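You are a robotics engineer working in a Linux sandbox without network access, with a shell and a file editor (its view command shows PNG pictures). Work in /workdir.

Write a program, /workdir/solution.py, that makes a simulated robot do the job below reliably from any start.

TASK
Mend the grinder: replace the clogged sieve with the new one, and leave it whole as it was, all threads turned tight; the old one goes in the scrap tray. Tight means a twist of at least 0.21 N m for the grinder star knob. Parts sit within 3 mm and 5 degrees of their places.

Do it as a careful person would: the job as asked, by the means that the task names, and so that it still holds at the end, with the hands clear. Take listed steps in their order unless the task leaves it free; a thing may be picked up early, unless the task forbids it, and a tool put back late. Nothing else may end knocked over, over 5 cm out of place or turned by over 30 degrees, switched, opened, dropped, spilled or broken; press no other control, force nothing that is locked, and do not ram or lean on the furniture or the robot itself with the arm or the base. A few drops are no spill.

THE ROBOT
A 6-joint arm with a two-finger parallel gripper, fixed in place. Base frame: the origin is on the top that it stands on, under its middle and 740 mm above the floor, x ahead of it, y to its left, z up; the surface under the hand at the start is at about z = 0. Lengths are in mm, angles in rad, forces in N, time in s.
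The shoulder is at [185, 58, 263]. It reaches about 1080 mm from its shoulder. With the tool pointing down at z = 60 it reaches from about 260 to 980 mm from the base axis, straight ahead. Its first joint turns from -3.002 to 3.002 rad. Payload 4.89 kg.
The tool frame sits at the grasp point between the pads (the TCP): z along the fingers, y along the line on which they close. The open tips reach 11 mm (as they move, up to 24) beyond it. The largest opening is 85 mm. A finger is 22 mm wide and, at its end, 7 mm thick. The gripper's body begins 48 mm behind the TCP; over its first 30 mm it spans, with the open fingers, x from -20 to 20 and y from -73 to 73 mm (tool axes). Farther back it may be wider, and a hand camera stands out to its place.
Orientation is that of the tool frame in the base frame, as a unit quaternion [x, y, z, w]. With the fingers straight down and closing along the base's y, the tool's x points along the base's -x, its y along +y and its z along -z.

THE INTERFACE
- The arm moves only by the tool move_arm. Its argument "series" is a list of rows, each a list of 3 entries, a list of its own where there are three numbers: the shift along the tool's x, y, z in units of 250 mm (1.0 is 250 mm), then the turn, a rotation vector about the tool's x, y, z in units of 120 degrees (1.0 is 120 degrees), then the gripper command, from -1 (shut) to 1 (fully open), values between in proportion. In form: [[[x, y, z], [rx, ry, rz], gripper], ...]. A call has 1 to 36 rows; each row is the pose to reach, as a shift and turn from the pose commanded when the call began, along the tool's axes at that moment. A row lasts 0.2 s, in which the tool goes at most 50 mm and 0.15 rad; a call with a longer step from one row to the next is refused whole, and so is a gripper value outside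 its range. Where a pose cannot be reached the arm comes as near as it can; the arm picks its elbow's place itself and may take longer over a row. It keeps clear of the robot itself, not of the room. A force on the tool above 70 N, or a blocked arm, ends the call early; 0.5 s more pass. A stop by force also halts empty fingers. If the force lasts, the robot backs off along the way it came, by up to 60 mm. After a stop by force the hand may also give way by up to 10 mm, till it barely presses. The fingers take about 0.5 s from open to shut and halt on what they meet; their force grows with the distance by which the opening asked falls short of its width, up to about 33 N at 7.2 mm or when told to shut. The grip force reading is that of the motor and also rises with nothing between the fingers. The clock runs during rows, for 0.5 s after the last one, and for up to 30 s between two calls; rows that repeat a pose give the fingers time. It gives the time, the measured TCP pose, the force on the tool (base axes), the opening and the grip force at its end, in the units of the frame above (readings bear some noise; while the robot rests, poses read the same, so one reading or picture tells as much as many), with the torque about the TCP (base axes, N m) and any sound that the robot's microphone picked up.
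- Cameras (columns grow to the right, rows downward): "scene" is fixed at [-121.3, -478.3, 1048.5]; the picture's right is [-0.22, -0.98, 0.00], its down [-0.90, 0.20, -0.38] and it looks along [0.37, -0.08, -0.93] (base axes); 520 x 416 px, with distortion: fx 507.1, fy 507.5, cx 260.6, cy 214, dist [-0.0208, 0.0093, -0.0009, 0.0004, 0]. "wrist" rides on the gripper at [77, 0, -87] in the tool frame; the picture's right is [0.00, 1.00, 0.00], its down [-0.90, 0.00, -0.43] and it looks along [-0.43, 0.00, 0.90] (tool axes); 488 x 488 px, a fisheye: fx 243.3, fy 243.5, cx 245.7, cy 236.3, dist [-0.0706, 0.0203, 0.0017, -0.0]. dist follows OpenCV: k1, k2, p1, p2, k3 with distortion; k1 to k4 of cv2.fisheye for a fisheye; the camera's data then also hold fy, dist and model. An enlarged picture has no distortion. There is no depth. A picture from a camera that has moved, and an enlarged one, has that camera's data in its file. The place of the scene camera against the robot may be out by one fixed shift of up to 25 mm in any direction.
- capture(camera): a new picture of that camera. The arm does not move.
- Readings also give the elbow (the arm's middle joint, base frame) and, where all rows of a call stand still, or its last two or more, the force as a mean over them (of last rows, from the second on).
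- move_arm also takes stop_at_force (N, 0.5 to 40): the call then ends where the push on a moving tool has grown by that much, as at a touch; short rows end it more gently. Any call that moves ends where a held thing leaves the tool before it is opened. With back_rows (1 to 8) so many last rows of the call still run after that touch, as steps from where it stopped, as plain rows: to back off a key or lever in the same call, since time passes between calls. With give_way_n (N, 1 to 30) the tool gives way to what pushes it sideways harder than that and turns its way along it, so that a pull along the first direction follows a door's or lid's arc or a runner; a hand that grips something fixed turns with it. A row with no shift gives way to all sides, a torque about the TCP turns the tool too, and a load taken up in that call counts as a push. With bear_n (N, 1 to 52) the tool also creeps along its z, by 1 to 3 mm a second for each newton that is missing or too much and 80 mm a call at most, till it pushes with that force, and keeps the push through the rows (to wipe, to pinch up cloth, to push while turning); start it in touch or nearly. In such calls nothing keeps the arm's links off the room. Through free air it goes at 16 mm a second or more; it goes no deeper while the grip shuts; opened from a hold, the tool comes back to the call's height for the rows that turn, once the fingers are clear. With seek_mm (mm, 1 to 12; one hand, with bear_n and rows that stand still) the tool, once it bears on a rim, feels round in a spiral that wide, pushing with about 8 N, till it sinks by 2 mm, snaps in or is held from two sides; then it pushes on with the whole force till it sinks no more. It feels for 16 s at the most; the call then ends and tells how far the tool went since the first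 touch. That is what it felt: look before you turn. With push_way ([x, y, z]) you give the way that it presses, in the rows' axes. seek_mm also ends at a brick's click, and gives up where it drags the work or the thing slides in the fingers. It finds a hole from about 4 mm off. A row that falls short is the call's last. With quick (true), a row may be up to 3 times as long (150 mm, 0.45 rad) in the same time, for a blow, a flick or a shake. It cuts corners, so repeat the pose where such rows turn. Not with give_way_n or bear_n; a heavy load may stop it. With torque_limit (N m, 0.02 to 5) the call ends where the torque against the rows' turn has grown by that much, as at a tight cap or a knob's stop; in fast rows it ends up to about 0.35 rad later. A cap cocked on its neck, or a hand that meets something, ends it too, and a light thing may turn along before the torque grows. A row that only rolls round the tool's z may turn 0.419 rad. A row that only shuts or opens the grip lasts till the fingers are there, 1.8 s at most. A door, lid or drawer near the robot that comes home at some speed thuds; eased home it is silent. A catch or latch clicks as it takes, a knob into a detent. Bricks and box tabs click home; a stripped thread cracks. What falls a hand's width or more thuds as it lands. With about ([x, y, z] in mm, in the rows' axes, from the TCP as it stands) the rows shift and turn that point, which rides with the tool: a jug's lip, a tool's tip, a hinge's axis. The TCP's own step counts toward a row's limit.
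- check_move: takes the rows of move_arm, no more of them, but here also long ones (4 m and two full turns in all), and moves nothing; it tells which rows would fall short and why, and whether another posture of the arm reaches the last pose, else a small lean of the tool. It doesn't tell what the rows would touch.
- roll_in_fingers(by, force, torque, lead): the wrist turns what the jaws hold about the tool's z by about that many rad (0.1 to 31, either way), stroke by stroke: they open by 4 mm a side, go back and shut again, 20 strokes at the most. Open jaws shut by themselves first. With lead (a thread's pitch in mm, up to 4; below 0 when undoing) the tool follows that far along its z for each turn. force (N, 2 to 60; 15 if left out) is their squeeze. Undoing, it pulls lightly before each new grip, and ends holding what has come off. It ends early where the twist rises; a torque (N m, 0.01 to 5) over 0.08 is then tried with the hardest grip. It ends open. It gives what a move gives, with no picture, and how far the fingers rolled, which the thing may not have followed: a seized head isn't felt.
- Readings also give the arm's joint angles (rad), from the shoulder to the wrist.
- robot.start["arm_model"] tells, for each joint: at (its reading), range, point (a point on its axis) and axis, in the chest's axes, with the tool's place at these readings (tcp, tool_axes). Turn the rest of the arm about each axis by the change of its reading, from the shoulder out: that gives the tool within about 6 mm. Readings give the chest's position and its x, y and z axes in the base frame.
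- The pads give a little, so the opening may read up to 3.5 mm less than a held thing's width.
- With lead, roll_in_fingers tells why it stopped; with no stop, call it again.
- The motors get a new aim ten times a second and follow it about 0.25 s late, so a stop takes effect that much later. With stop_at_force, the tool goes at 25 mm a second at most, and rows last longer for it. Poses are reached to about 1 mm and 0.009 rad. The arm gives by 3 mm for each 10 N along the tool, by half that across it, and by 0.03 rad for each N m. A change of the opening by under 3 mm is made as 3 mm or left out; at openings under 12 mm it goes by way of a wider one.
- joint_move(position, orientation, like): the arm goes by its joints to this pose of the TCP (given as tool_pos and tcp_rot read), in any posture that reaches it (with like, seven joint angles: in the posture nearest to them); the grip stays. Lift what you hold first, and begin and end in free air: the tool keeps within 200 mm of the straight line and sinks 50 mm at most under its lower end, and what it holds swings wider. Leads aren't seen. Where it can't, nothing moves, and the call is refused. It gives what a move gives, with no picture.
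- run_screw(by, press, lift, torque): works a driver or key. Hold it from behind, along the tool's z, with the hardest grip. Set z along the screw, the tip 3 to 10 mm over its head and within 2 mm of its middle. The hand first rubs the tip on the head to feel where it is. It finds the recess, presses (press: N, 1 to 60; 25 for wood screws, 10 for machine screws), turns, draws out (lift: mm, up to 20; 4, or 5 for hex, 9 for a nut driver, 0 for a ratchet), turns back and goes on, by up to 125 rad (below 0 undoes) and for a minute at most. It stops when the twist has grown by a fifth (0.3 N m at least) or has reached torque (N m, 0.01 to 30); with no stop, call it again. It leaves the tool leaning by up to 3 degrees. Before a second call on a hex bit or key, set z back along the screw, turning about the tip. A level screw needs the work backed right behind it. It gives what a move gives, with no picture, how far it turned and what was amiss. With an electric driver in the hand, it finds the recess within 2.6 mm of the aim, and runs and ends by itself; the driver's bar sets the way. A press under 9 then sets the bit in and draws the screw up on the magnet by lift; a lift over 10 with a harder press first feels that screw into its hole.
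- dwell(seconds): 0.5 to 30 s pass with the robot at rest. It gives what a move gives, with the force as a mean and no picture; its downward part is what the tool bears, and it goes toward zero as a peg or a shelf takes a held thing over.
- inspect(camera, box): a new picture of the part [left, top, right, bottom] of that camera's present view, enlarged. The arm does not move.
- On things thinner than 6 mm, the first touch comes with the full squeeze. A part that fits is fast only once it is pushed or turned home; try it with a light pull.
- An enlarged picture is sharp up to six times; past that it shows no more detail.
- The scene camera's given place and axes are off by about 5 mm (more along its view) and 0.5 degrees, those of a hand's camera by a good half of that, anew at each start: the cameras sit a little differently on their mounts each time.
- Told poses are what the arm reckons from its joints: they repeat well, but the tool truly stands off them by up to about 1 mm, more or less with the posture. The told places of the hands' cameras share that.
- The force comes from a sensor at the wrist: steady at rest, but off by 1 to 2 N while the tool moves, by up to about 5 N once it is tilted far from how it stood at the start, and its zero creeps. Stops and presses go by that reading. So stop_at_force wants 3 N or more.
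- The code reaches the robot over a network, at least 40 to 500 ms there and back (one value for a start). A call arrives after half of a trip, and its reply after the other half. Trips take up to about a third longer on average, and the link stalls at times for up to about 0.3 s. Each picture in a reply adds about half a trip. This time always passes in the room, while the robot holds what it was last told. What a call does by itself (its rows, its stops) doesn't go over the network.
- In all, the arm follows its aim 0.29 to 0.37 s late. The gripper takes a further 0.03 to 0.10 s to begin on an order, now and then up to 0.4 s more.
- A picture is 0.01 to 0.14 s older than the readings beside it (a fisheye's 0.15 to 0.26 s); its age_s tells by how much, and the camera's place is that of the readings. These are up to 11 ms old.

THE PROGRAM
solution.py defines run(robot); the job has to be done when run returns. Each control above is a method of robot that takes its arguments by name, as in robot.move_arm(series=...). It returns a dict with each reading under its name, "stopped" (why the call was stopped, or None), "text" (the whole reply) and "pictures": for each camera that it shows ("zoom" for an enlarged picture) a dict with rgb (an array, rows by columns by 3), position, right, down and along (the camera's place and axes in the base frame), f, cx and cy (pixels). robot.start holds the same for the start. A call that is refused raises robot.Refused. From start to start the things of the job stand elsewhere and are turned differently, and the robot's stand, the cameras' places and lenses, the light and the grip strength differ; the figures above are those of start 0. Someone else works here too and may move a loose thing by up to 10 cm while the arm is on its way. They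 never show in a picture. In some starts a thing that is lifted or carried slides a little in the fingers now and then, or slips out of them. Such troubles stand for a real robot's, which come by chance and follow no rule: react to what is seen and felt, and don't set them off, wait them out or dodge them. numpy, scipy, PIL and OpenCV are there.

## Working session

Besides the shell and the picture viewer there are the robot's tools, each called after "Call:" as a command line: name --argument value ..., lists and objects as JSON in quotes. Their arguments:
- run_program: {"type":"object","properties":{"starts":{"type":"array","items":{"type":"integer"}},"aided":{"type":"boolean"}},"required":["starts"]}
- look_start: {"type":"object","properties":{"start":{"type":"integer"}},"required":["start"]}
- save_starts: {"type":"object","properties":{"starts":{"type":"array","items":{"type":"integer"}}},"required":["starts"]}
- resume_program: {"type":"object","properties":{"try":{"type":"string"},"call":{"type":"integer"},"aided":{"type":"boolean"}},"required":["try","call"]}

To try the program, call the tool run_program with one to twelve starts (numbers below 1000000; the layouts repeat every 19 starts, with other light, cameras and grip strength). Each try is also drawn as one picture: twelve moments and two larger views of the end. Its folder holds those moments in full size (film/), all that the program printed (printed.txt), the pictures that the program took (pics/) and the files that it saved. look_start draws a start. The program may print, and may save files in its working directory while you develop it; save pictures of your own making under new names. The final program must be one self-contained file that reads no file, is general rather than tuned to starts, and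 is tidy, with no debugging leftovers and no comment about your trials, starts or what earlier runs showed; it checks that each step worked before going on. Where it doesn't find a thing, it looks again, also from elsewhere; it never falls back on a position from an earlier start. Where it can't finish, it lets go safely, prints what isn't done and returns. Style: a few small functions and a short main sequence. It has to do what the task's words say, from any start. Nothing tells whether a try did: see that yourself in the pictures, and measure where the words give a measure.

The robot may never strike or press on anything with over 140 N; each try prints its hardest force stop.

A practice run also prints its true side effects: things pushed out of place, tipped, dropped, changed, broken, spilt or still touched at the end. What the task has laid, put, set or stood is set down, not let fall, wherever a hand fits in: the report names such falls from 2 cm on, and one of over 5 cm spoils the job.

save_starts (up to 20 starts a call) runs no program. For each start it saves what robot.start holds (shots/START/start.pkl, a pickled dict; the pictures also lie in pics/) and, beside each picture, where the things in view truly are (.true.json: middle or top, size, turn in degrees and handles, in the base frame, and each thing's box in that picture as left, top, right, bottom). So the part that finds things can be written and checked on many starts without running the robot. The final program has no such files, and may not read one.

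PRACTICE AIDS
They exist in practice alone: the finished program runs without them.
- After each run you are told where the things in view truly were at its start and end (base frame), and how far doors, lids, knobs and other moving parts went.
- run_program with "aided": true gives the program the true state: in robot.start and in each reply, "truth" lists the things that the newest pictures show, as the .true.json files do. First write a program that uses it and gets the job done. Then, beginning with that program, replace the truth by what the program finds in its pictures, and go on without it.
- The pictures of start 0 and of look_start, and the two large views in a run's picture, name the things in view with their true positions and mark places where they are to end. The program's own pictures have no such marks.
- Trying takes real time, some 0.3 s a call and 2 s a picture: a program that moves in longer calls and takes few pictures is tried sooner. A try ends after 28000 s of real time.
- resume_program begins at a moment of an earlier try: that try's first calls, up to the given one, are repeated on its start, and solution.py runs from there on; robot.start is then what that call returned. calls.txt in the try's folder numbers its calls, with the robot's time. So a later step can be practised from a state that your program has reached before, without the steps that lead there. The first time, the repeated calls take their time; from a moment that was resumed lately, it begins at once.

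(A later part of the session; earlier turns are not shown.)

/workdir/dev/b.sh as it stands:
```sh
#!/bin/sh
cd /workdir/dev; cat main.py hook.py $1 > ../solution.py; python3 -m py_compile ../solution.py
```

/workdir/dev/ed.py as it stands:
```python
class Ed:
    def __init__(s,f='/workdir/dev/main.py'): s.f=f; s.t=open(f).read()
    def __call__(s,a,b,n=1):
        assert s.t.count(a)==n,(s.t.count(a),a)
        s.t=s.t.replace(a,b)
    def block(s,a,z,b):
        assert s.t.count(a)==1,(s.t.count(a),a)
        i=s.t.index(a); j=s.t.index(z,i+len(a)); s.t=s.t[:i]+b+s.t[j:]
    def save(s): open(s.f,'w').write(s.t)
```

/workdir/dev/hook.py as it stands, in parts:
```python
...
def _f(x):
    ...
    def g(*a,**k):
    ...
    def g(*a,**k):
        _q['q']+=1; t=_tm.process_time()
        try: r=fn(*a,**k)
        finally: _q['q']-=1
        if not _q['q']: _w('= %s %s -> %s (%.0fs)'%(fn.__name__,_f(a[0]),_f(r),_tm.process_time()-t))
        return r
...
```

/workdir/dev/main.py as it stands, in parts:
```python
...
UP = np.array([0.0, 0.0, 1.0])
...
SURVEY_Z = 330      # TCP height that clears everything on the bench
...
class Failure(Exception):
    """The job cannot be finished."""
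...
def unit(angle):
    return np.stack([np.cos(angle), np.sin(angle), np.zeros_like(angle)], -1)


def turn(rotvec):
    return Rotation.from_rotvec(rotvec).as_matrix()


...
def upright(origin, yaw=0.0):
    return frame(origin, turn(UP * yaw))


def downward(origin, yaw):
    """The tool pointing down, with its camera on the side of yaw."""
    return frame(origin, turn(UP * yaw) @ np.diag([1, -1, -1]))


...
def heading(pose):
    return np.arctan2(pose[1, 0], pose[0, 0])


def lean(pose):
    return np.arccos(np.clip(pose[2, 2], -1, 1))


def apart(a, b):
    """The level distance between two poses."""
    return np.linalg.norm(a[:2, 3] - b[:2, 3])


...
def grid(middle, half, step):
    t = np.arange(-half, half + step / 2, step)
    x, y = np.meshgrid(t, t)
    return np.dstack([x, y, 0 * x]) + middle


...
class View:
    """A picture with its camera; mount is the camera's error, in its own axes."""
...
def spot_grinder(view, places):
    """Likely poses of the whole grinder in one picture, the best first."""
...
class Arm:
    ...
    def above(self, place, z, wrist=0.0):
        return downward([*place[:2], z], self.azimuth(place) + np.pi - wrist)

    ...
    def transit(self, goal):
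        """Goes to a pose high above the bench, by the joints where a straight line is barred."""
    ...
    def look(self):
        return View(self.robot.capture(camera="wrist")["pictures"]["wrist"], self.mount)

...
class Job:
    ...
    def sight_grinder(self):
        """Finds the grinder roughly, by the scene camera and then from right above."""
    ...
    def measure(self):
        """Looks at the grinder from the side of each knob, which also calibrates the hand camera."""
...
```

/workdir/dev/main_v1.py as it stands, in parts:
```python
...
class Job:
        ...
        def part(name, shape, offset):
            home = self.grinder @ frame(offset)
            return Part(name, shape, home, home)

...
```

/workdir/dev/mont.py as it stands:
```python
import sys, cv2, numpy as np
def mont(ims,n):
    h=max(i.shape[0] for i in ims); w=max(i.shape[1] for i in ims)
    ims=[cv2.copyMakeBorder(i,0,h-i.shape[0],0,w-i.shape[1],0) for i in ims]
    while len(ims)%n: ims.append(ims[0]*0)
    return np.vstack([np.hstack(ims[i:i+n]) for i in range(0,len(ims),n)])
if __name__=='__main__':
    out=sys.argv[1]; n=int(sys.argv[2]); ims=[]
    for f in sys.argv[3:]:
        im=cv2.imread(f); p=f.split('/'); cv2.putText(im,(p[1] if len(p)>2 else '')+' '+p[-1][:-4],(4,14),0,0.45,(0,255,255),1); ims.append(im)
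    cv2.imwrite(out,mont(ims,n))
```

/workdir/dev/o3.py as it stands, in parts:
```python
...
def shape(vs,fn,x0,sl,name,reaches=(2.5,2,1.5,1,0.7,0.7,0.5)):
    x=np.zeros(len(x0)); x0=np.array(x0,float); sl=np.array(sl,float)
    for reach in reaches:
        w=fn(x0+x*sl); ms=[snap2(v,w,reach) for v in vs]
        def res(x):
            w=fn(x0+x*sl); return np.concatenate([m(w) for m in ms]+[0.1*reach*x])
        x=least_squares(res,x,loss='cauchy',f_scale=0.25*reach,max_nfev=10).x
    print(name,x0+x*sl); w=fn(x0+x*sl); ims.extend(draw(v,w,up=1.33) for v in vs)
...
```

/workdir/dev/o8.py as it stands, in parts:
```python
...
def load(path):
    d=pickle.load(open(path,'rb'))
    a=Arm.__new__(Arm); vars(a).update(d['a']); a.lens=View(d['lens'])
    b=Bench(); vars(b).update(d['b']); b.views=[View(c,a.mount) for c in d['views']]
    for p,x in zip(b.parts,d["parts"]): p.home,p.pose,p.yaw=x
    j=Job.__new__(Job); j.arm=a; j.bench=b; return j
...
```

View /workdir/runs/035_start127/film.png

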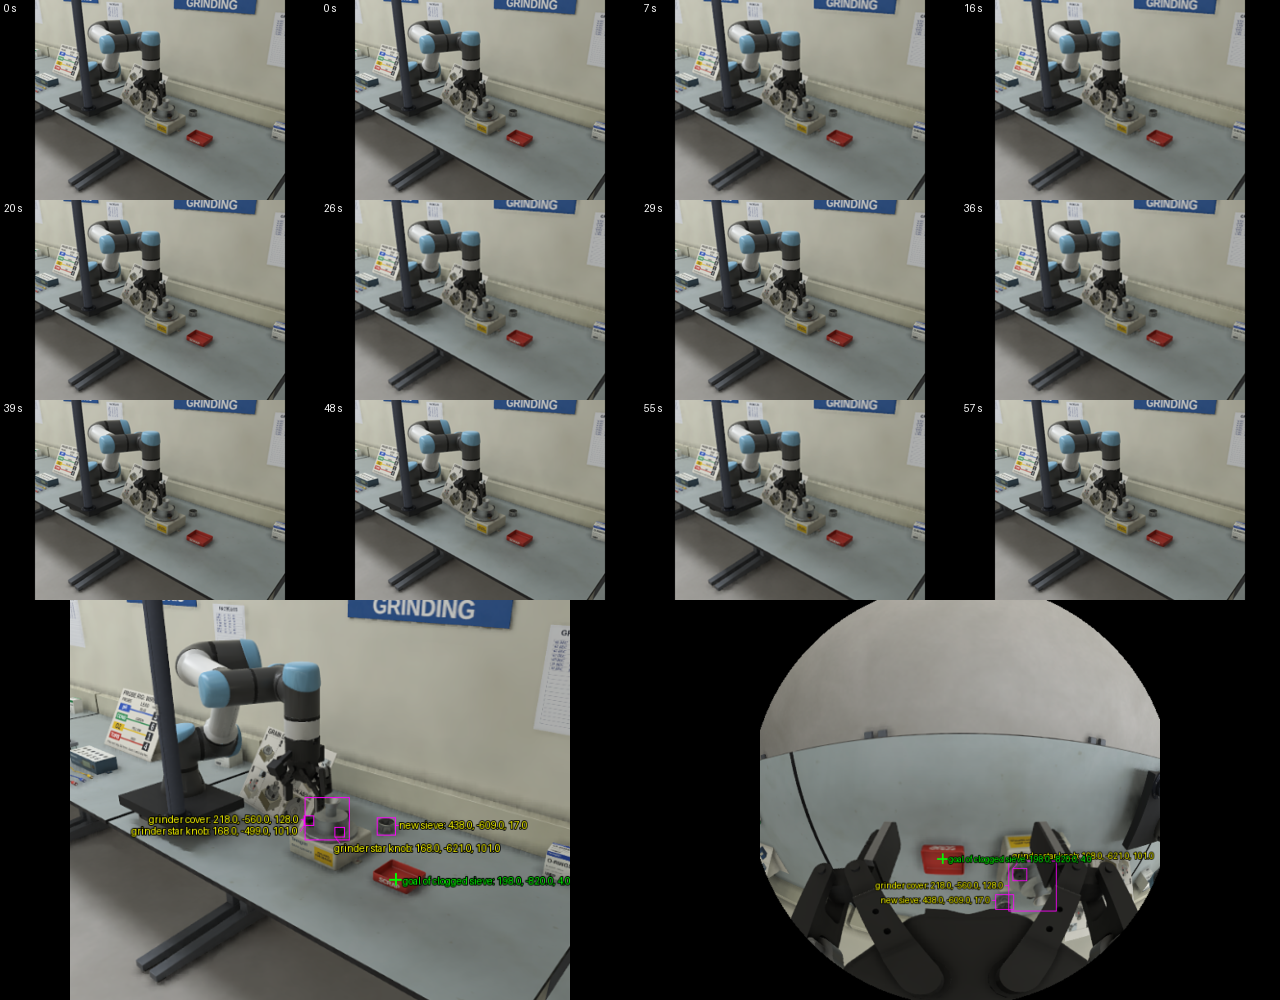

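```bash
cd /workdir; ls runs/035_start127/pics | head; ls shots | tr '\n' ' '; python3 - <<'E'
import cv2,glob
f=sorted(glob.glob('/workdir/runs/035_start127/pics/*'))
f=[x for x in f if x.endswith('.png')][:2]
import numpy as np
ims=[cv2.imread(x) for x in f]
h=max(i.shape[0] for i in ims)
cv2.imwrite('/workdir/dev/a.png',cv2.resize(np.hstack([np.pad(i,((0,h-i.shape[0]),(0,0),(0,0))) for i in ims]),None,fx=1.4,fy=1.4))
print(f)
E
cat dev/u.py | head -50
```

```text
000_scene.json
000_scene.png
000_wrist.json
000_wrist.png
001_scene.json
001_scene.png
002_wrist.json
002_wrist.png
011_scene.json
011_scene.png
0 1 10 11 12 13 14 15 16 17 18 2 3 4 5 6 7 8 9 ['/workdir/runs/035_start127/pics/000_scene.png', '/workdir/runs/035_start127/pics/000_wrist.png']
import sys,pickle,glob,os,json
sys.path.insert(0,'/workdir/dev')
from mont import mont
import numpy as np, cv2
np.set_printoptions(precision=2,suppress=True,linewidth=170)
def load(f):
    r=pickle.load(open(f,'rb')); return list(r['pictures'].values())[0], r.get('truth')
def tr(T,name): return [t for t in T if t['name']==name and 'centre' in t]
def draw(view,edges,im=None,col=(0,255,0),up=2,txt=''):
    if im is None: im=cv2.resize(np.ascontiguousarray(view.camera['rgb'][...,::-1]),None,fx=up,fy=up,interpolation=cv2.INTER_CUBIC)
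    e=edges[view.facing(edges)]
    for u in view.pixel(e[:,0]):
        if np.abs(u).max()<3000: cv2.circle(im,tuple(int(round(x*16)) for x in (u+0.5)*up-0.5),16,col,-1,cv2.LINE_AA,4)
    if txt: cv2.putText(im,txt,(4,16),0,0.5,(0,255,255),1)
    return im
```

View /workdir/dev/a.png

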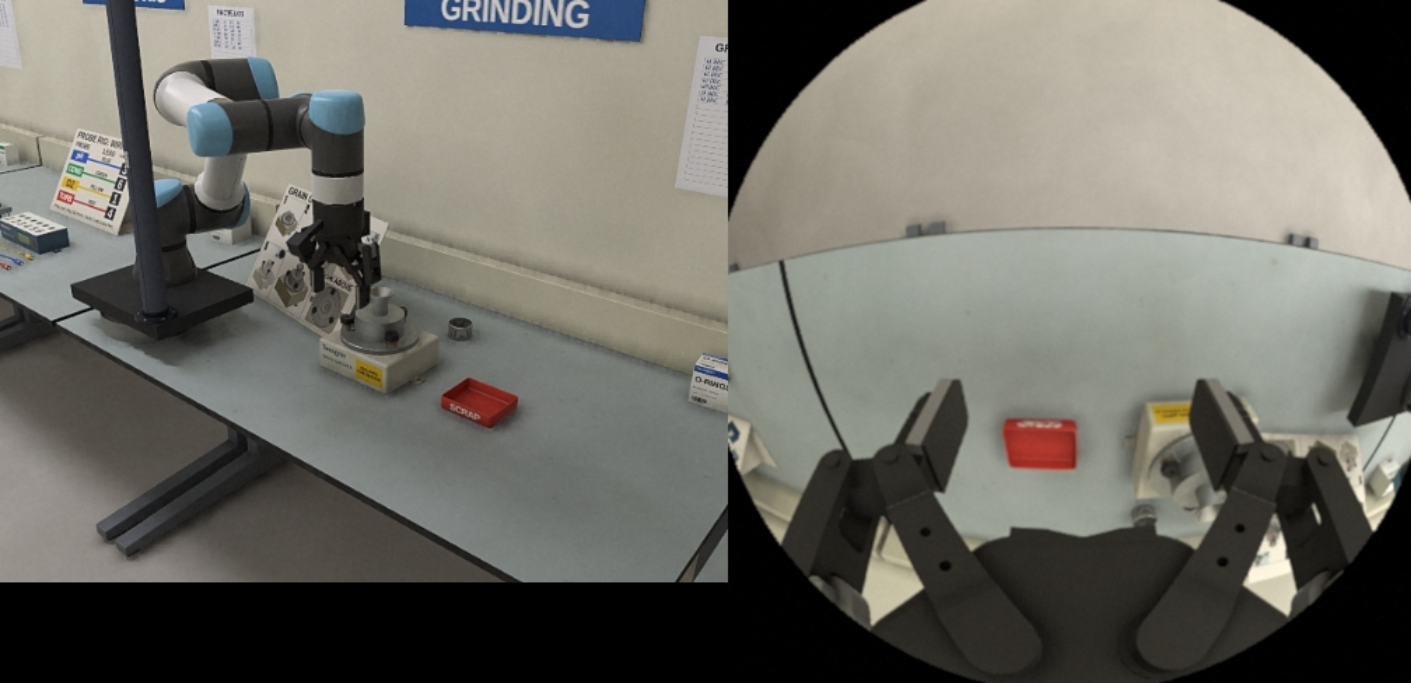

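Call:
save_starts --starts '[127,1001,1002,1003,1004,1005,1006,1007,1008,1009,1010,1011,1012,1013,1014,1015,1016,1017,1018,1019]'

```text
shots/127: start.pkl, pics/000_scene.true.json, pics/000_wrist.true.json
shots/1001: start.pkl, pics/000_scene.true.json, pics/000_wrist.true.json
shots/1002: start.pkl, pics/000_scene.true.json, pics/000_wrist.true.json
shots/1003: start.pkl, pics/000_scene.true.json, pics/000_wrist.true.json
shots/1004: start.pkl, pics/000_scene.true.json, pics/000_wrist.true.json
shots/1005: start.pkl, pics/000_scene.true.json, pics/000_wrist.true.json
shots/1006: start.pkl, pics/000_scene.true.json, pics/000_wrist.true.json
shots/1007: start.pkl, pics/000_scene.true.json, pics/000_wrist.true.json
shots/1008: start.pkl, pics/000_scene.true.json, pics/000_wrist.true.json
shots/1009: start.pkl, pics/000_scene.true.json, pics/000_wrist.true.json
shots/1010: start.pkl, pics/000_scene.true.json, pics/000_wrist.true.json
shots/1011: start.pkl, pics/000_scene.true.json, pics/000_wrist.true.json
shots/1012: start.pkl, pics/000_scene.true.json, pics/000_wrist.true.json
shots/1013: start.pkl, pics/000_scene.true.json, pics/000_wrist.true.json
shots/1014: start.pkl, pics/000_scene.true.json, pics/000_wrist.true.json
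shots/1015: start.pkl, pics/000_scene.true.json, pics/000_wrist.true.json
shots/1016: start.pkl, pics/000_scene.true.json, pics/000_wrist.true.json
shots/1017: start.pkl, pics/000_scene.true.json, pics/000_wrist.true.json
shots/1018: start.pkl, pics/000_scene.true.json, pics/000_wrist.true.json
shots/1019: start.pkl, pics/000_scene.true.json, pics/000_wrist.true.json
```

Call:
save_starts --starts '[1020,1021,1022,1023,1024,1025,1026,1027,1028,1029,1030,1031,1032,1033,1034,1035,1036,1037,1038,1039]'

```text
shots/1020: start.pkl, pics/000_scene.true.json, pics/000_wrist.true.json
shots/1021: start.pkl, pics/000_scene.true.json, pics/000_wrist.true.json
shots/1022: start.pkl, pics/000_scene.true.json, pics/000_wrist.true.json
shots/1023: start.pkl, pics/000_scene.true.json, pics/000_wrist.true.json
shots/1024: start.pkl, pics/000_scene.true.json, pics/000_wrist.true.json
shots/1025: start.pkl, pics/000_scene.true.json, pics/000_wrist.true.json
shots/1026: start.pkl, pics/000_scene.true.json, pics/000_wrist.true.json
shots/1027: start.pkl, pics/000_scene.true.json, pics/000_wrist.true.json
shots/1028: start.pkl, pics/000_scene.true.json, pics/000_wrist.true.json
shots/1029: start.pkl, pics/000_scene.true.json, pics/000_wrist.true.json
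shots/1030: start.pkl, pics/000_scene.true.json, pics/000_wrist.true.json
shots/1031: start.pkl, pics/000_scene.true.json, pics/000_wrist.true.json
shots/1032: start.pkl, pics/000_scene.true.json, pics/000_wrist.true.json
shots/1033: start.pkl, pics/000_scene.true.json, pics/000_wrist.true.json
shots/1034: start.pkl, pics/000_scene.true.json, pics/000_wrist.true.json
shots/1035: start.pkl, pics/000_scene.true.json, pics/000_wrist.true.json
shots/1036: start.pkl, pics/000_scene.true.json, pics/000_wrist.true.json
shots/1037: start.pkl, pics/000_scene.true.json, pics/000_wrist.true.json
shots/1038: start.pkl, pics/000_scene.true.json, pics/000_wrist.true.json
shots/1039: start.pkl, pics/000_scene.true.json, pics/000_wrist.true.json
```

Call:
save_starts --starts '[1040,1041,1042,1043,1044,1045,1046,1047,1048,1049,1050,1051,1052,1053,1054,1055,1056,1057,1058,1059]'

```text
shots/1040: start.pkl, pics/000_scene.true.json, pics/000_wrist.true.json
shots/1041: start.pkl, pics/000_scene.true.json, pics/000_wrist.true.json
shots/1042: start.pkl, pics/000_scene.true.json, pics/000_wrist.true.json
shots/1043: start.pkl, pics/000_scene.true.json, pics/000_wrist.true.json
shots/1044: start.pkl, pics/000_scene.true.json, pics/000_wrist.true.json
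shots/1045: start.pkl, pics/000_scene.true.json, pics/000_wrist.true.json
shots/1046: start.pkl, pics/000_scene.true.json, pics/000_wrist.true.json
shots/1047: start.pkl, pics/000_scene.true.json, pics/000_wrist.true.json
shots/1048: start.pkl, pics/000_scene.true.json, pics/000_wrist.true.json
shots/1049: start.pkl, pics/000_scene.true.json, pics/000_wrist.true.json
shots/1050: start.pkl, pics/000_scene.true.json, pics/000_wrist.true.json
shots/1051: start.pkl, pics/000_scene.true.json, pics/000_wrist.true.json
shots/1052: start.pkl, pics/000_scene.true.json, pics/000_wrist.true.json
shots/1053: start.pkl, pics/000_scene.true.json, pics/000_wrist.true.json
shots/1054: start.pkl, pics/000_scene.true.json, pics/000_wrist.true.json
shots/1055: start.pkl, pics/000_scene.true.json, pics/000_wrist.true.json
shots/1056: start.pkl, pics/000_scene.true.json, pics/000_wrist.true.json
shots/1057: start.pkl, pics/000_scene.true.json, pics/000_wrist.true.json
shots/1058: start.pkl, pics/000_scene.true.json, pics/000_wrist.true.json
shots/1059: start.pkl, pics/000_scene.true.json, pics/000_wrist.true.json
```

```bash
cd /workdir/dev; nproc; head -c 900 ../shots/127/pics/000_scene.true.json; echo; cat > o25.py <<'E'
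import sys,json,pickle,glob,os,importlib
os.environ['OMP_NUM_THREADS']='1'
import numpy as np
from multiprocessing import Pool
from main import *
cv2.setNumThreads(1)
def truth(s):
    T=[]
    for c in ('scene','wrist'):
        t=json.load(open(f'../shots/{s}/pics/000_{c}.true.json')); T+=t if isinstance(t,list) else t.get('things',[])
    c=[t for t in T if t['name']=='grinder cover' and 'centre' in t]
    if not c: return None
    c=c[0]; y=np.radians(c['yaw']); return upright(np.array([*c['centre'][:2],0])-turn(UP*y)@[0,15,0],y)
def one(s):
    st=pickle.load(open(f'../shots/{s}/start.pkl','rb')); g=truth(s)
    if g is None: return f'{s} no truth'
    places = grid(0, 950, 5); places = places[np.abs(np.linalg.norm(places, axis=2) - 625) < 325]
    p=np.array(st['tool_pos']); out=f"{s:>5} L{int(s)%19:2d} g{np.round(g[:2,3])} y{np.degrees(heading(g)):5.0f} tcp{np.round(p)} d{np.linalg.norm((p-g[:3,3])[:2]):4.0f} "
    for c in ('scene','wrist'):
        v=View(st['pictures'][c]); r=spot_grinder(v,places if c=='scene' else places[np.linalg.norm(places-p,axis=1)<650])
        t=[x[0] for x in r if apart(x[1],g)<40]; f=[x[0] for x in r if apart(x[1],g)>=40]
        out+=f"| {c} {max(t,default=0):.2f} {max(f,default=0):.2f} "+(f"D{np.linalg.norm(v.eye-g[:3,3]):.0f} " if c=='scene' else '')
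    return out
if __name__=='__main__':
    S=sorted(os.listdir('../shots'),key=lambda s:(int(s)%19,int(s)))
    with Pool(os.cpu_count()) as P:
        for r in P.imap(one,S): print(r)
E
time python3 o25.py
```

```text
2
{"time_s": 0.0, "things": [{"name": "new sieve", "centre": [438.0, -609.0, 17.0], "size": [58.0, 57.0, 34.0], "yaw": -25.0, "tilt": 0, "foot_top_z": [0.0, 34.0], "box": [319, 226, 338, 244]}, {"name": "grinder cover", "centre": [218.0, -560.0, 128.0], "size": [144.0, 134.0, 93.0], "yaw": -90.0, "tilt": 0, "foot_top_z": [82.0, 175.0], "box": [244, 205, 290, 249]}, {"name": "grinder star knob", "centre": [168.0, -499.0, 101.0], "size": [31.0, 29.0, 21.0], "yaw": -90.0, "tilt": 0, "foot_top_z": [90.0, 111.0], "box": [243, 224, 253, 234]}, {"name": "grinder star knob", "centre": [168.0, -621.0, 101.0], "size": [31.0, 29.0, 21.0], "yaw": -90.0, "tilt": 0, "foot_top_z": [90.0, 111.0], "box": [275, 236, 285, 246]}, {"name": "scrap tray", "top": [198.0, -820.0, 4.0], "size": [104.0, 84.0], "yaw": -90.0}]}
    0 L 0 g[ 253. -610.] y  -90 tcp[ 350. -310.  323.] d 316 | scene 0.70 0.25 D1121 | wrist 0.54 0.22 
 1007 L 0 g[ 253. -610.] y  -90 tcp[ 341. -338.  336.] d 286 | scene 0.70 0.29 D1116 | wrist 0.56 0.24 
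 1026 L 0 g[ 253. -610.] y  -90 tcp[  81. -605.  336.] d 172 | scene 0.35 0.38 D1700 | wrist 0.56 0.30 
 1045 L 0 g[ 253. -610.] y  -90 tcp[ 470. -413.  319.] d 293 | scene 0.63 0.29 D1466 | wrist 0.51 0.24 
    1 L 1 g[ 610. -253.] y  -45 tcp[548.  70. 354.] d 329 | scene 0.44 0.29 D1340 | wrist 0.52 0.27 
 1008 L 1 g[ 610. -253.] y  -45 tcp[ 250. -501.  410.] d 438 | scene 0.67 0.28 D1152 | wrist 0.00 0.27 
 1027 L 1 g[ 610. -253.] y  -45 tcp[ 470. -323.  354.] d 157 | scene 0.50 0.21 D1020 | wrist 0.54 0.31 
 1046 L 1 g[ 610. -253.] y  -45 tcp[518.  82. 419.] d 348 | scene 0.54 0.22 D1088 | wrist 0.51 0.26 
    2 L 2 g[610. 153.] y    0 tcp[390. 413. 387.] d 341 | scene 0.70 0.25 D1066 | wrist 0.27 0.25 
 1009 L 2 g[610. 153.] y    0 tcp[337. 396. 386.] d 366 | scene 0.54 0.29 D1018 | wrist 0.00 0.27 
 1028 L 2 g[610. 153.] y    0 tcp[ 427. -197.  414.] d 395 | scene 0.70 0.24 D1128 | wrist 0.41 0.31 
 1047 L 2 g[610. 153.] y    0 tcp[582.  44. 392.] d 112 | scene 0.46 0.35 D1020 | wrist 0.68 0.32 
    3 L 3 g[ 203. -510.] y  -90 tcp[ 394. -287.  348.] d 294 | scene 0.64 0.26 D1086 | wrist 0.58 0.24 
 1010 L 3 g[ 203. -510.] y  -90 tcp[ -93. -770.  360.] d 394 | scene 0.55 0.32 D1376 | wrist 0.00 0.28 
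 1029 L 3 g[ 203. -510.] y  -90 tcp[ 550. -223.  314.] d 450 | scene 0.69 0.27 D1077 | wrist 0.00 0.26 
 1048 L 3 g[ 203. -510.] y  -90 tcp[ 414. -327.  410.] d 279 | scene 0.67 0.28 D1105 | wrist 0.58 0.29 
    4 L 4 g[ 253. -610.] y  -90 tcp[ 545. -273.  335.] d 446 | scene 0.57 0.25 D1362 | wrist 0.00 0.28 
 1011 L 4 g[ 253. -610.] y  -90 tcp[ 222. -376.  340.] d 236 | scene 0.67 0.26 D1102 | wrist 0.48 0.27 
 1030 L 4 g[ 253. -610.] y  -90 tcp[ 391. -301.  349.] d 338 | scene 0.51 0.27 D1021 | wrist 0.58 0.28 
 1049 L 4 g[ 253. -610.] y  -90 tcp[ -19. -501.  336.] d 293 | scene 0.61 0.28 D1116 | wrist 0.36 0.25 
    5 L 5 g[ 253. -610.] y  -90 tcp[ 337. -281.  323.] d 340 | scene 0.67 0.25 D1060 | wrist 0.52 0.31 
 1012 L 5 g[ 253. -610.] y  -90 tcp[  49. -506.  344.] d 229 | scene 0.64 0.24 D1058 | wrist 0.37 0.27 
 1031 L 5 g[ 253. -610.] y  -90 tcp[  83. -592.  329.] d 171 | scene 0.44 0.38 D979 | wrist 0.54 0.28 
 1050 L 5 g[ 253. -610.] y  -90 tcp[ 408. -479.  356.] d 203 | scene 0.74 0.24 D1063 | wrist 0.64 0.29 
    6 L 6 g[ 539. -323.] y  -45 tcp[449.   6. 388.] d 341 | scene 0.63 0.27 D1202 | wrist 0.51 0.28 
 1013 L 6 g[ 539. -323.] y  -45 tcp[526.   8. 366.] d 331 | scene 0.64 0.29 D1177 | wrist 0.52 0.24 
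 1032 L 6 g[ 539. -323.] y  -45 tcp[ 131. -522.  403.] d 454 | scene 0.70 0.27 D1198 | wrist 0.24 0.27 
 1051 L 6 g[ 539. -323.] y  -45 tcp[577. -34. 391.] d 291 | scene 0.47 0.30 D1100 | wrist 0.51 0.24 
    7 L 7 g[ 203. -560.] y  -90 tcp[ 189. -564.  393.] d  14 | scene 0.52 0.28 D999 | wrist 0.70 0.33 
 1014 L 7 g[ 203. -560.] y  -90 tcp[ 129. -563.  354.] d  74 | scene 0.40 0.41 D1283 | wrist 0.58 0.35 
 1033 L 7 g[ 203. -560.] y  -90 tcp[ 486. -404.  407.] d 323 | scene 0.64 0.25 D1071 | wrist 0.53 0.30 
 1052 L 7 g[ 203. -560.] y  -90 tcp[ 164. -474.  383.] d  94 | scene 0.50 0.26 D1368 | wrist 0.64 0.34 
    8 L 8 g[ 253. -610.] y  -90 tcp[ 451. -456.  389.] d 251 | scene 0.45 0.36 D1004 | wrist 0.59 0.27 
 1015 L 8 g[ 253. -610.] y  -90 tcp[ 366. -298.  417.] d 332 | scene 0.58 0.28 D1078 | wrist 0.53 0.35 
 1034 L 8 g[ 253. -610.] y  -90 tcp[-240. -738.  423.] d 509 | scene 0.65 0.23 D1174 | wrist 0.34 0.26 
 1053 L 8 g[ 253. -610.] y  -90 tcp[ 133. -603.  363.] d 120 | scene 0.56 0.25 D1390 | wrist 0.51 0.28 
    9 L 9 g[ 610. -253.] y  -45 tcp[564. 103. 314.] d 359 | scene 0.46 0.36 D992 | wrist 0.49 0.28 
 1016 L 9 g[ 610. -253.] y  -45 tcp[ 314. -509.  357.] d 391 | scene 0.69 0.27 D1162 | wrist 0.00 0.31 
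 1035 L 9 g[ 610. -253.] y  -45 tcp[ 177. -485.  320.] d 492 | scene 0.64 0.25 D1545 | wrist 0.00 0.24 
 1054 L 9 g[ 610. -253.] y  -45 tcp[ 429. -187.  374.] d 193 | scene 0.49 0.30 D1060 | wrist 0.51 0.26 
   10 L10 g[ 253. -560.] y  -90 tcp[-220. -744.  423.] d 508 | scene 0.62 0.26 D1193 | wrist 0.00 0.25 
 1017 L10 g[ 253. -560.] y  -90 tcp[  93. -517.  321.] d 165 | scene 0.61 0.23 D1071 | wrist 0.56 0.27 
 1036 L10 g[ 253. -560.] y  -90 tcp[-254. -733.  423.] d 536 | scene 0.47 0.35 D1528 | wrist 0.00 0.29 
 1055 L10 g[ 253. -560.] y  -90 tcp[ 100. -630.  331.] d 168 | scene 0.42 0.21 D1051 | wrist 0.47 0.25 
   11 L11 g[ 203. -560.] y  -90 tcp[ 409. -204.  334.] d 411 | scene 0.50 0.33 D968 | wrist 0.32 0.28 
 1018 L11 g[ 203. -560.] y  -90 tcp[ 340. -374.  384.] d 231 | scene 0.70 0.28 D1086 | wrist 0.56 0.26 
 1037 L11 g[ 203. -560.] y  -90 tcp[ 282. -430.  393.] d 152 | scene 0.50 0.35 D955 | wrist 0.65 0.25 
 1056 L11 g[ 203. -560.] y  -90 tcp[ 368. -277.  377.] d 327 | scene 0.68 0.25 D1079 | wrist 0.57 0.25 
   12 L12 g[ 539. -253.] y  -45 tcp[430.  38. 377.] d 311 | scene 0.53 0.32 D1038 | wrist 0.56 0.27 
 1019 L12 g[ 539. -253.] y  -45 tcp[ 427. -406.  390.] d 190 | scene 0.42 0.32 D1060 | wrist 0.53 0.25 
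 1038 L12 g[ 539. -253.] y  -45 tcp[ 445. -444.  402.] d 213 | scene 0.42 0.30 D1050 | wrist 0.55 0.27 
 1057 L12 g[ 539. -253.] y  -45 tcp[ 329. -531.  360.] d 349 | scene 0.47 0.29 D1434 | wrist 0.35 0.30 
   13 L13 g[ 203. -560.] y  -90 tcp[473.  48. 353.] d 665 | scene 0.68 0.33 D794 | wrist 0.00 0.23 
  127 L13 g[ 203. -560.] y  -90 tcp[-140. -763.  342.] d 398 | scene 0.00 0.36 D1690 | wrist 0.00 0.27 
 1001 L13 g[ 203. -560.] y  -90 tcp[ 104. -514.  361.] d 110 | scene 0.36 0.28 D1288 | wrist 0.58 0.30 
 1020 L13 g[ 203. -560.] y  -90 tcp[ 158. -572.  324.] d  47 | scene 0.36 0.35 D2215 | wrist 0.65 0.24 
 1039 L13 g[ 203. -560.] y  -90 tcp[ 383. -424.  408.] d 226 | scene 0.46 0.27 D1080 | wrist 0.65 0.25 
 1058 L13 g[ 203. -560.] y  -90 tcp[-120. -766.  323.] d 383 | scene 0.00 0.47 D923 | wrist 0.00 0.24 
   14 L14 g[ 539. -253.] y  -45 tcp[ 598. -164.  396.] d 106 | scene 0.67 0.27 D1161 | wrist 0.64 0.25 
 1002 L14 g[ 539. -253.] y  -45 tcp[640.  47. 400.] d 316 | scene 0.66 0.32 D1104 | wrist 0.47 0.25 
 1021 L14 g[ 539. -253.] y  -45 tcp[ 468. -249.  402.] d  71 | scene 0.53 0.31 D1167 | wrist 0.61 0.25 
 1040 L14 g[ 539. -253.] y  -45 tcp[597.  -4. 358.] d 255 | scene 0.63 0.28 D1129 | wrist 0.47 0.25 
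 1059 L14 g[ 539. -253.] y  -45 tcp[ 261. -438.  331.] d 335 | scene 0.69 0.29 D1150 | wrist 0.00 0.27 
   15 L15 g[ 590. -253.] y -180 tcp[ 367. -413.  363.] d 275 | scene 0.51 0.28 D1137 | wrist 0.00 0.24 
 1003 L15 g[ 590. -253.] y -180 tcp[ 439. -107.  336.] d 210 | scene 0.57 0.28 D1152 | wrist 0.00 0.25 
 1022 L15 g[ 590. -253.] y -180 tcp[587.  63. 325.] d 316 | scene 0.53 0.27 D1905 | wrist 0.47 0.25 
 1041 L15 g[ 590. -253.] y -180 tcp[ 293. -498.  323.] d 385 | scene 0.54 0.22 D1128 | wrist 0.00 0.24 
   16 L16 g[ 203. -560.] y  -90 tcp[ 233. -530.  319.] d  42 | scene 0.58 0.27 D1023 | wrist 0.66 0.31 
 1004 L16 g[ 203. -560.] y  -90 tcp[ 181. -491.  409.] d  73 | scene 0.53 0.22 D1020 | wrist 0.65 0.35 
 1023 L16 g[ 203. -560.] y  -90 tcp[ -20. -560.  374.] d 223 | scene 0.56 0.25 D1417 | wrist 0.49 0.32 
 1042 L16 g[ 203. -560.] y  -90 tcp[ 258. -508.  389.] d  76 | scene 0.66 0.33 D1027 | wrist 0.64 0.31 
   17 L17 g[ 590. -253.] y -180 tcp[535. 218. 373.] d 474 | scene 0.64 0.28 D1116 | wrist 0.43 0.28 
 1005 L17 g[ 590. -253.] y -180 tcp[ 500. -368.  378.] d 146 | scene 0.70 0.25 D1145 | wrist 0.61 0.30 
 1024 L17 g[ 590. -253.] y -180 tcp[605.  95. 397.] d 348 | scene 0.61 0.30 D1154 | wrist 0.47 0.31 
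 1043 L17 g[ 590. -253.] y -180 tcp[ 376. -211.  416.] d 218 | scene 0.61 0.26 D1152 | wrist 0.57 0.30 
   18 L18 g[ 610. -253.] y  -45 tcp[443.  -4. 378.] d 300 | scene 0.63 0.23 D1135 | wrist 0.45 0.27 
 1006 L18 g[ 610. -253.] y  -45 tcp[572. 159. 319.] d 413 | scene 0.70 0.25 D1106 | wrist 0.39 0.27 
 1025 L18 g[ 610. -253.] y  -45 tcp[ 455. -173.  366.] d 175 | scene 0.62 0.21 D1091 | wrist 0.50 0.24 
 1044 L18 g[ 610. -253.] y  -45 tcp[ 270. -491.  422.] d 415 | scene 0.64 0.26 D1518 | wrist 0.00 0.24 
real	2m45.549s
user	5m16.664s
sys	0m6.025s
```

```bash
cd /workdir/dev; python3 - <<'E'
from ed import Ed
e=Ed()
e.block('''    def sight_grinder(self):''','''    def measure(self):''','''    def sight_grinder(self):
        """Looks outward from near the base for the grinder, first the way that the scene camera shows it."""
        arm = self.arm
        places = grid(0, 950, 5)
        places = places[np.abs(np.linalg.norm(places, axis=2) - 625) < 325]
        score, lead = spot_grinder(View(self.robot.capture(camera="scene")["pictures"]["scene"]), places)[0]
        ways = [bearing(arm.pose[:3, 3]) + 0.3 * k for k in sorted(range(-7, 8), key=abs)]
        for way in [bearing(lead[:3, 3])] * int(score > 0.4) + ways:
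            with suppress(Mishap, self.robot.Refused):
                arm.transit(downward(420 * unit(way) + UP * (SURVEY_Z + 50), way + np.pi))
                near = places[np.linalg.norm(places - 600 * unit(way), axis=1) < 300]
                score, pose = spot_grinder(arm.look(), near)[0]
                if score > 0.38:
                    arm.transit(arm.above(pose[:3, 3], SURVEY_Z))
                    score, pose = spot_grinder(arm.look(), grid(pose[:3, 3], 120, 4))[0]
                    if score > 0.42:
                        return pose
        raise Failure("the grinder was not found")

''')
e('''def heading(pose):
    return np.arctan2(pose[1, 0], pose[0, 0])
''','''def bearing(vector):
    return np.arctan2(vector[1], vector[0])


def heading(pose):
    return bearing(pose[:3, 0])
''')
e('''unit(np.arctan2(*(self.bench.axis - place)[1::-1]))''','''unit(bearing(self.bench.axis - place))''')
e('''lean(part.pose), np.arctan2(part.pose[1, 2], part.pose[0, 2])''','''lean(part.pose), bearing(part.pose[:3, 2])''')
e.save()
E
cat > t7.py <<'E'

def _run(robot):
    job=Job(robot)
    _sg=spot_grinder
    def sg(v,p):
        r=_sg(v,p); f=[x[0] for x in r if apart(x[1],r[0][1])>40]
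        print('t%d %.2f (%.2f) %s'%(_S['t'],r[0][0],max(f,default=0),_f(r[0][1])),end='; '); return r
    globals()['spot_grinder']=sg
    job.sight_grinder()
E
sh b.sh t7.py
```

```text
(no output)
```

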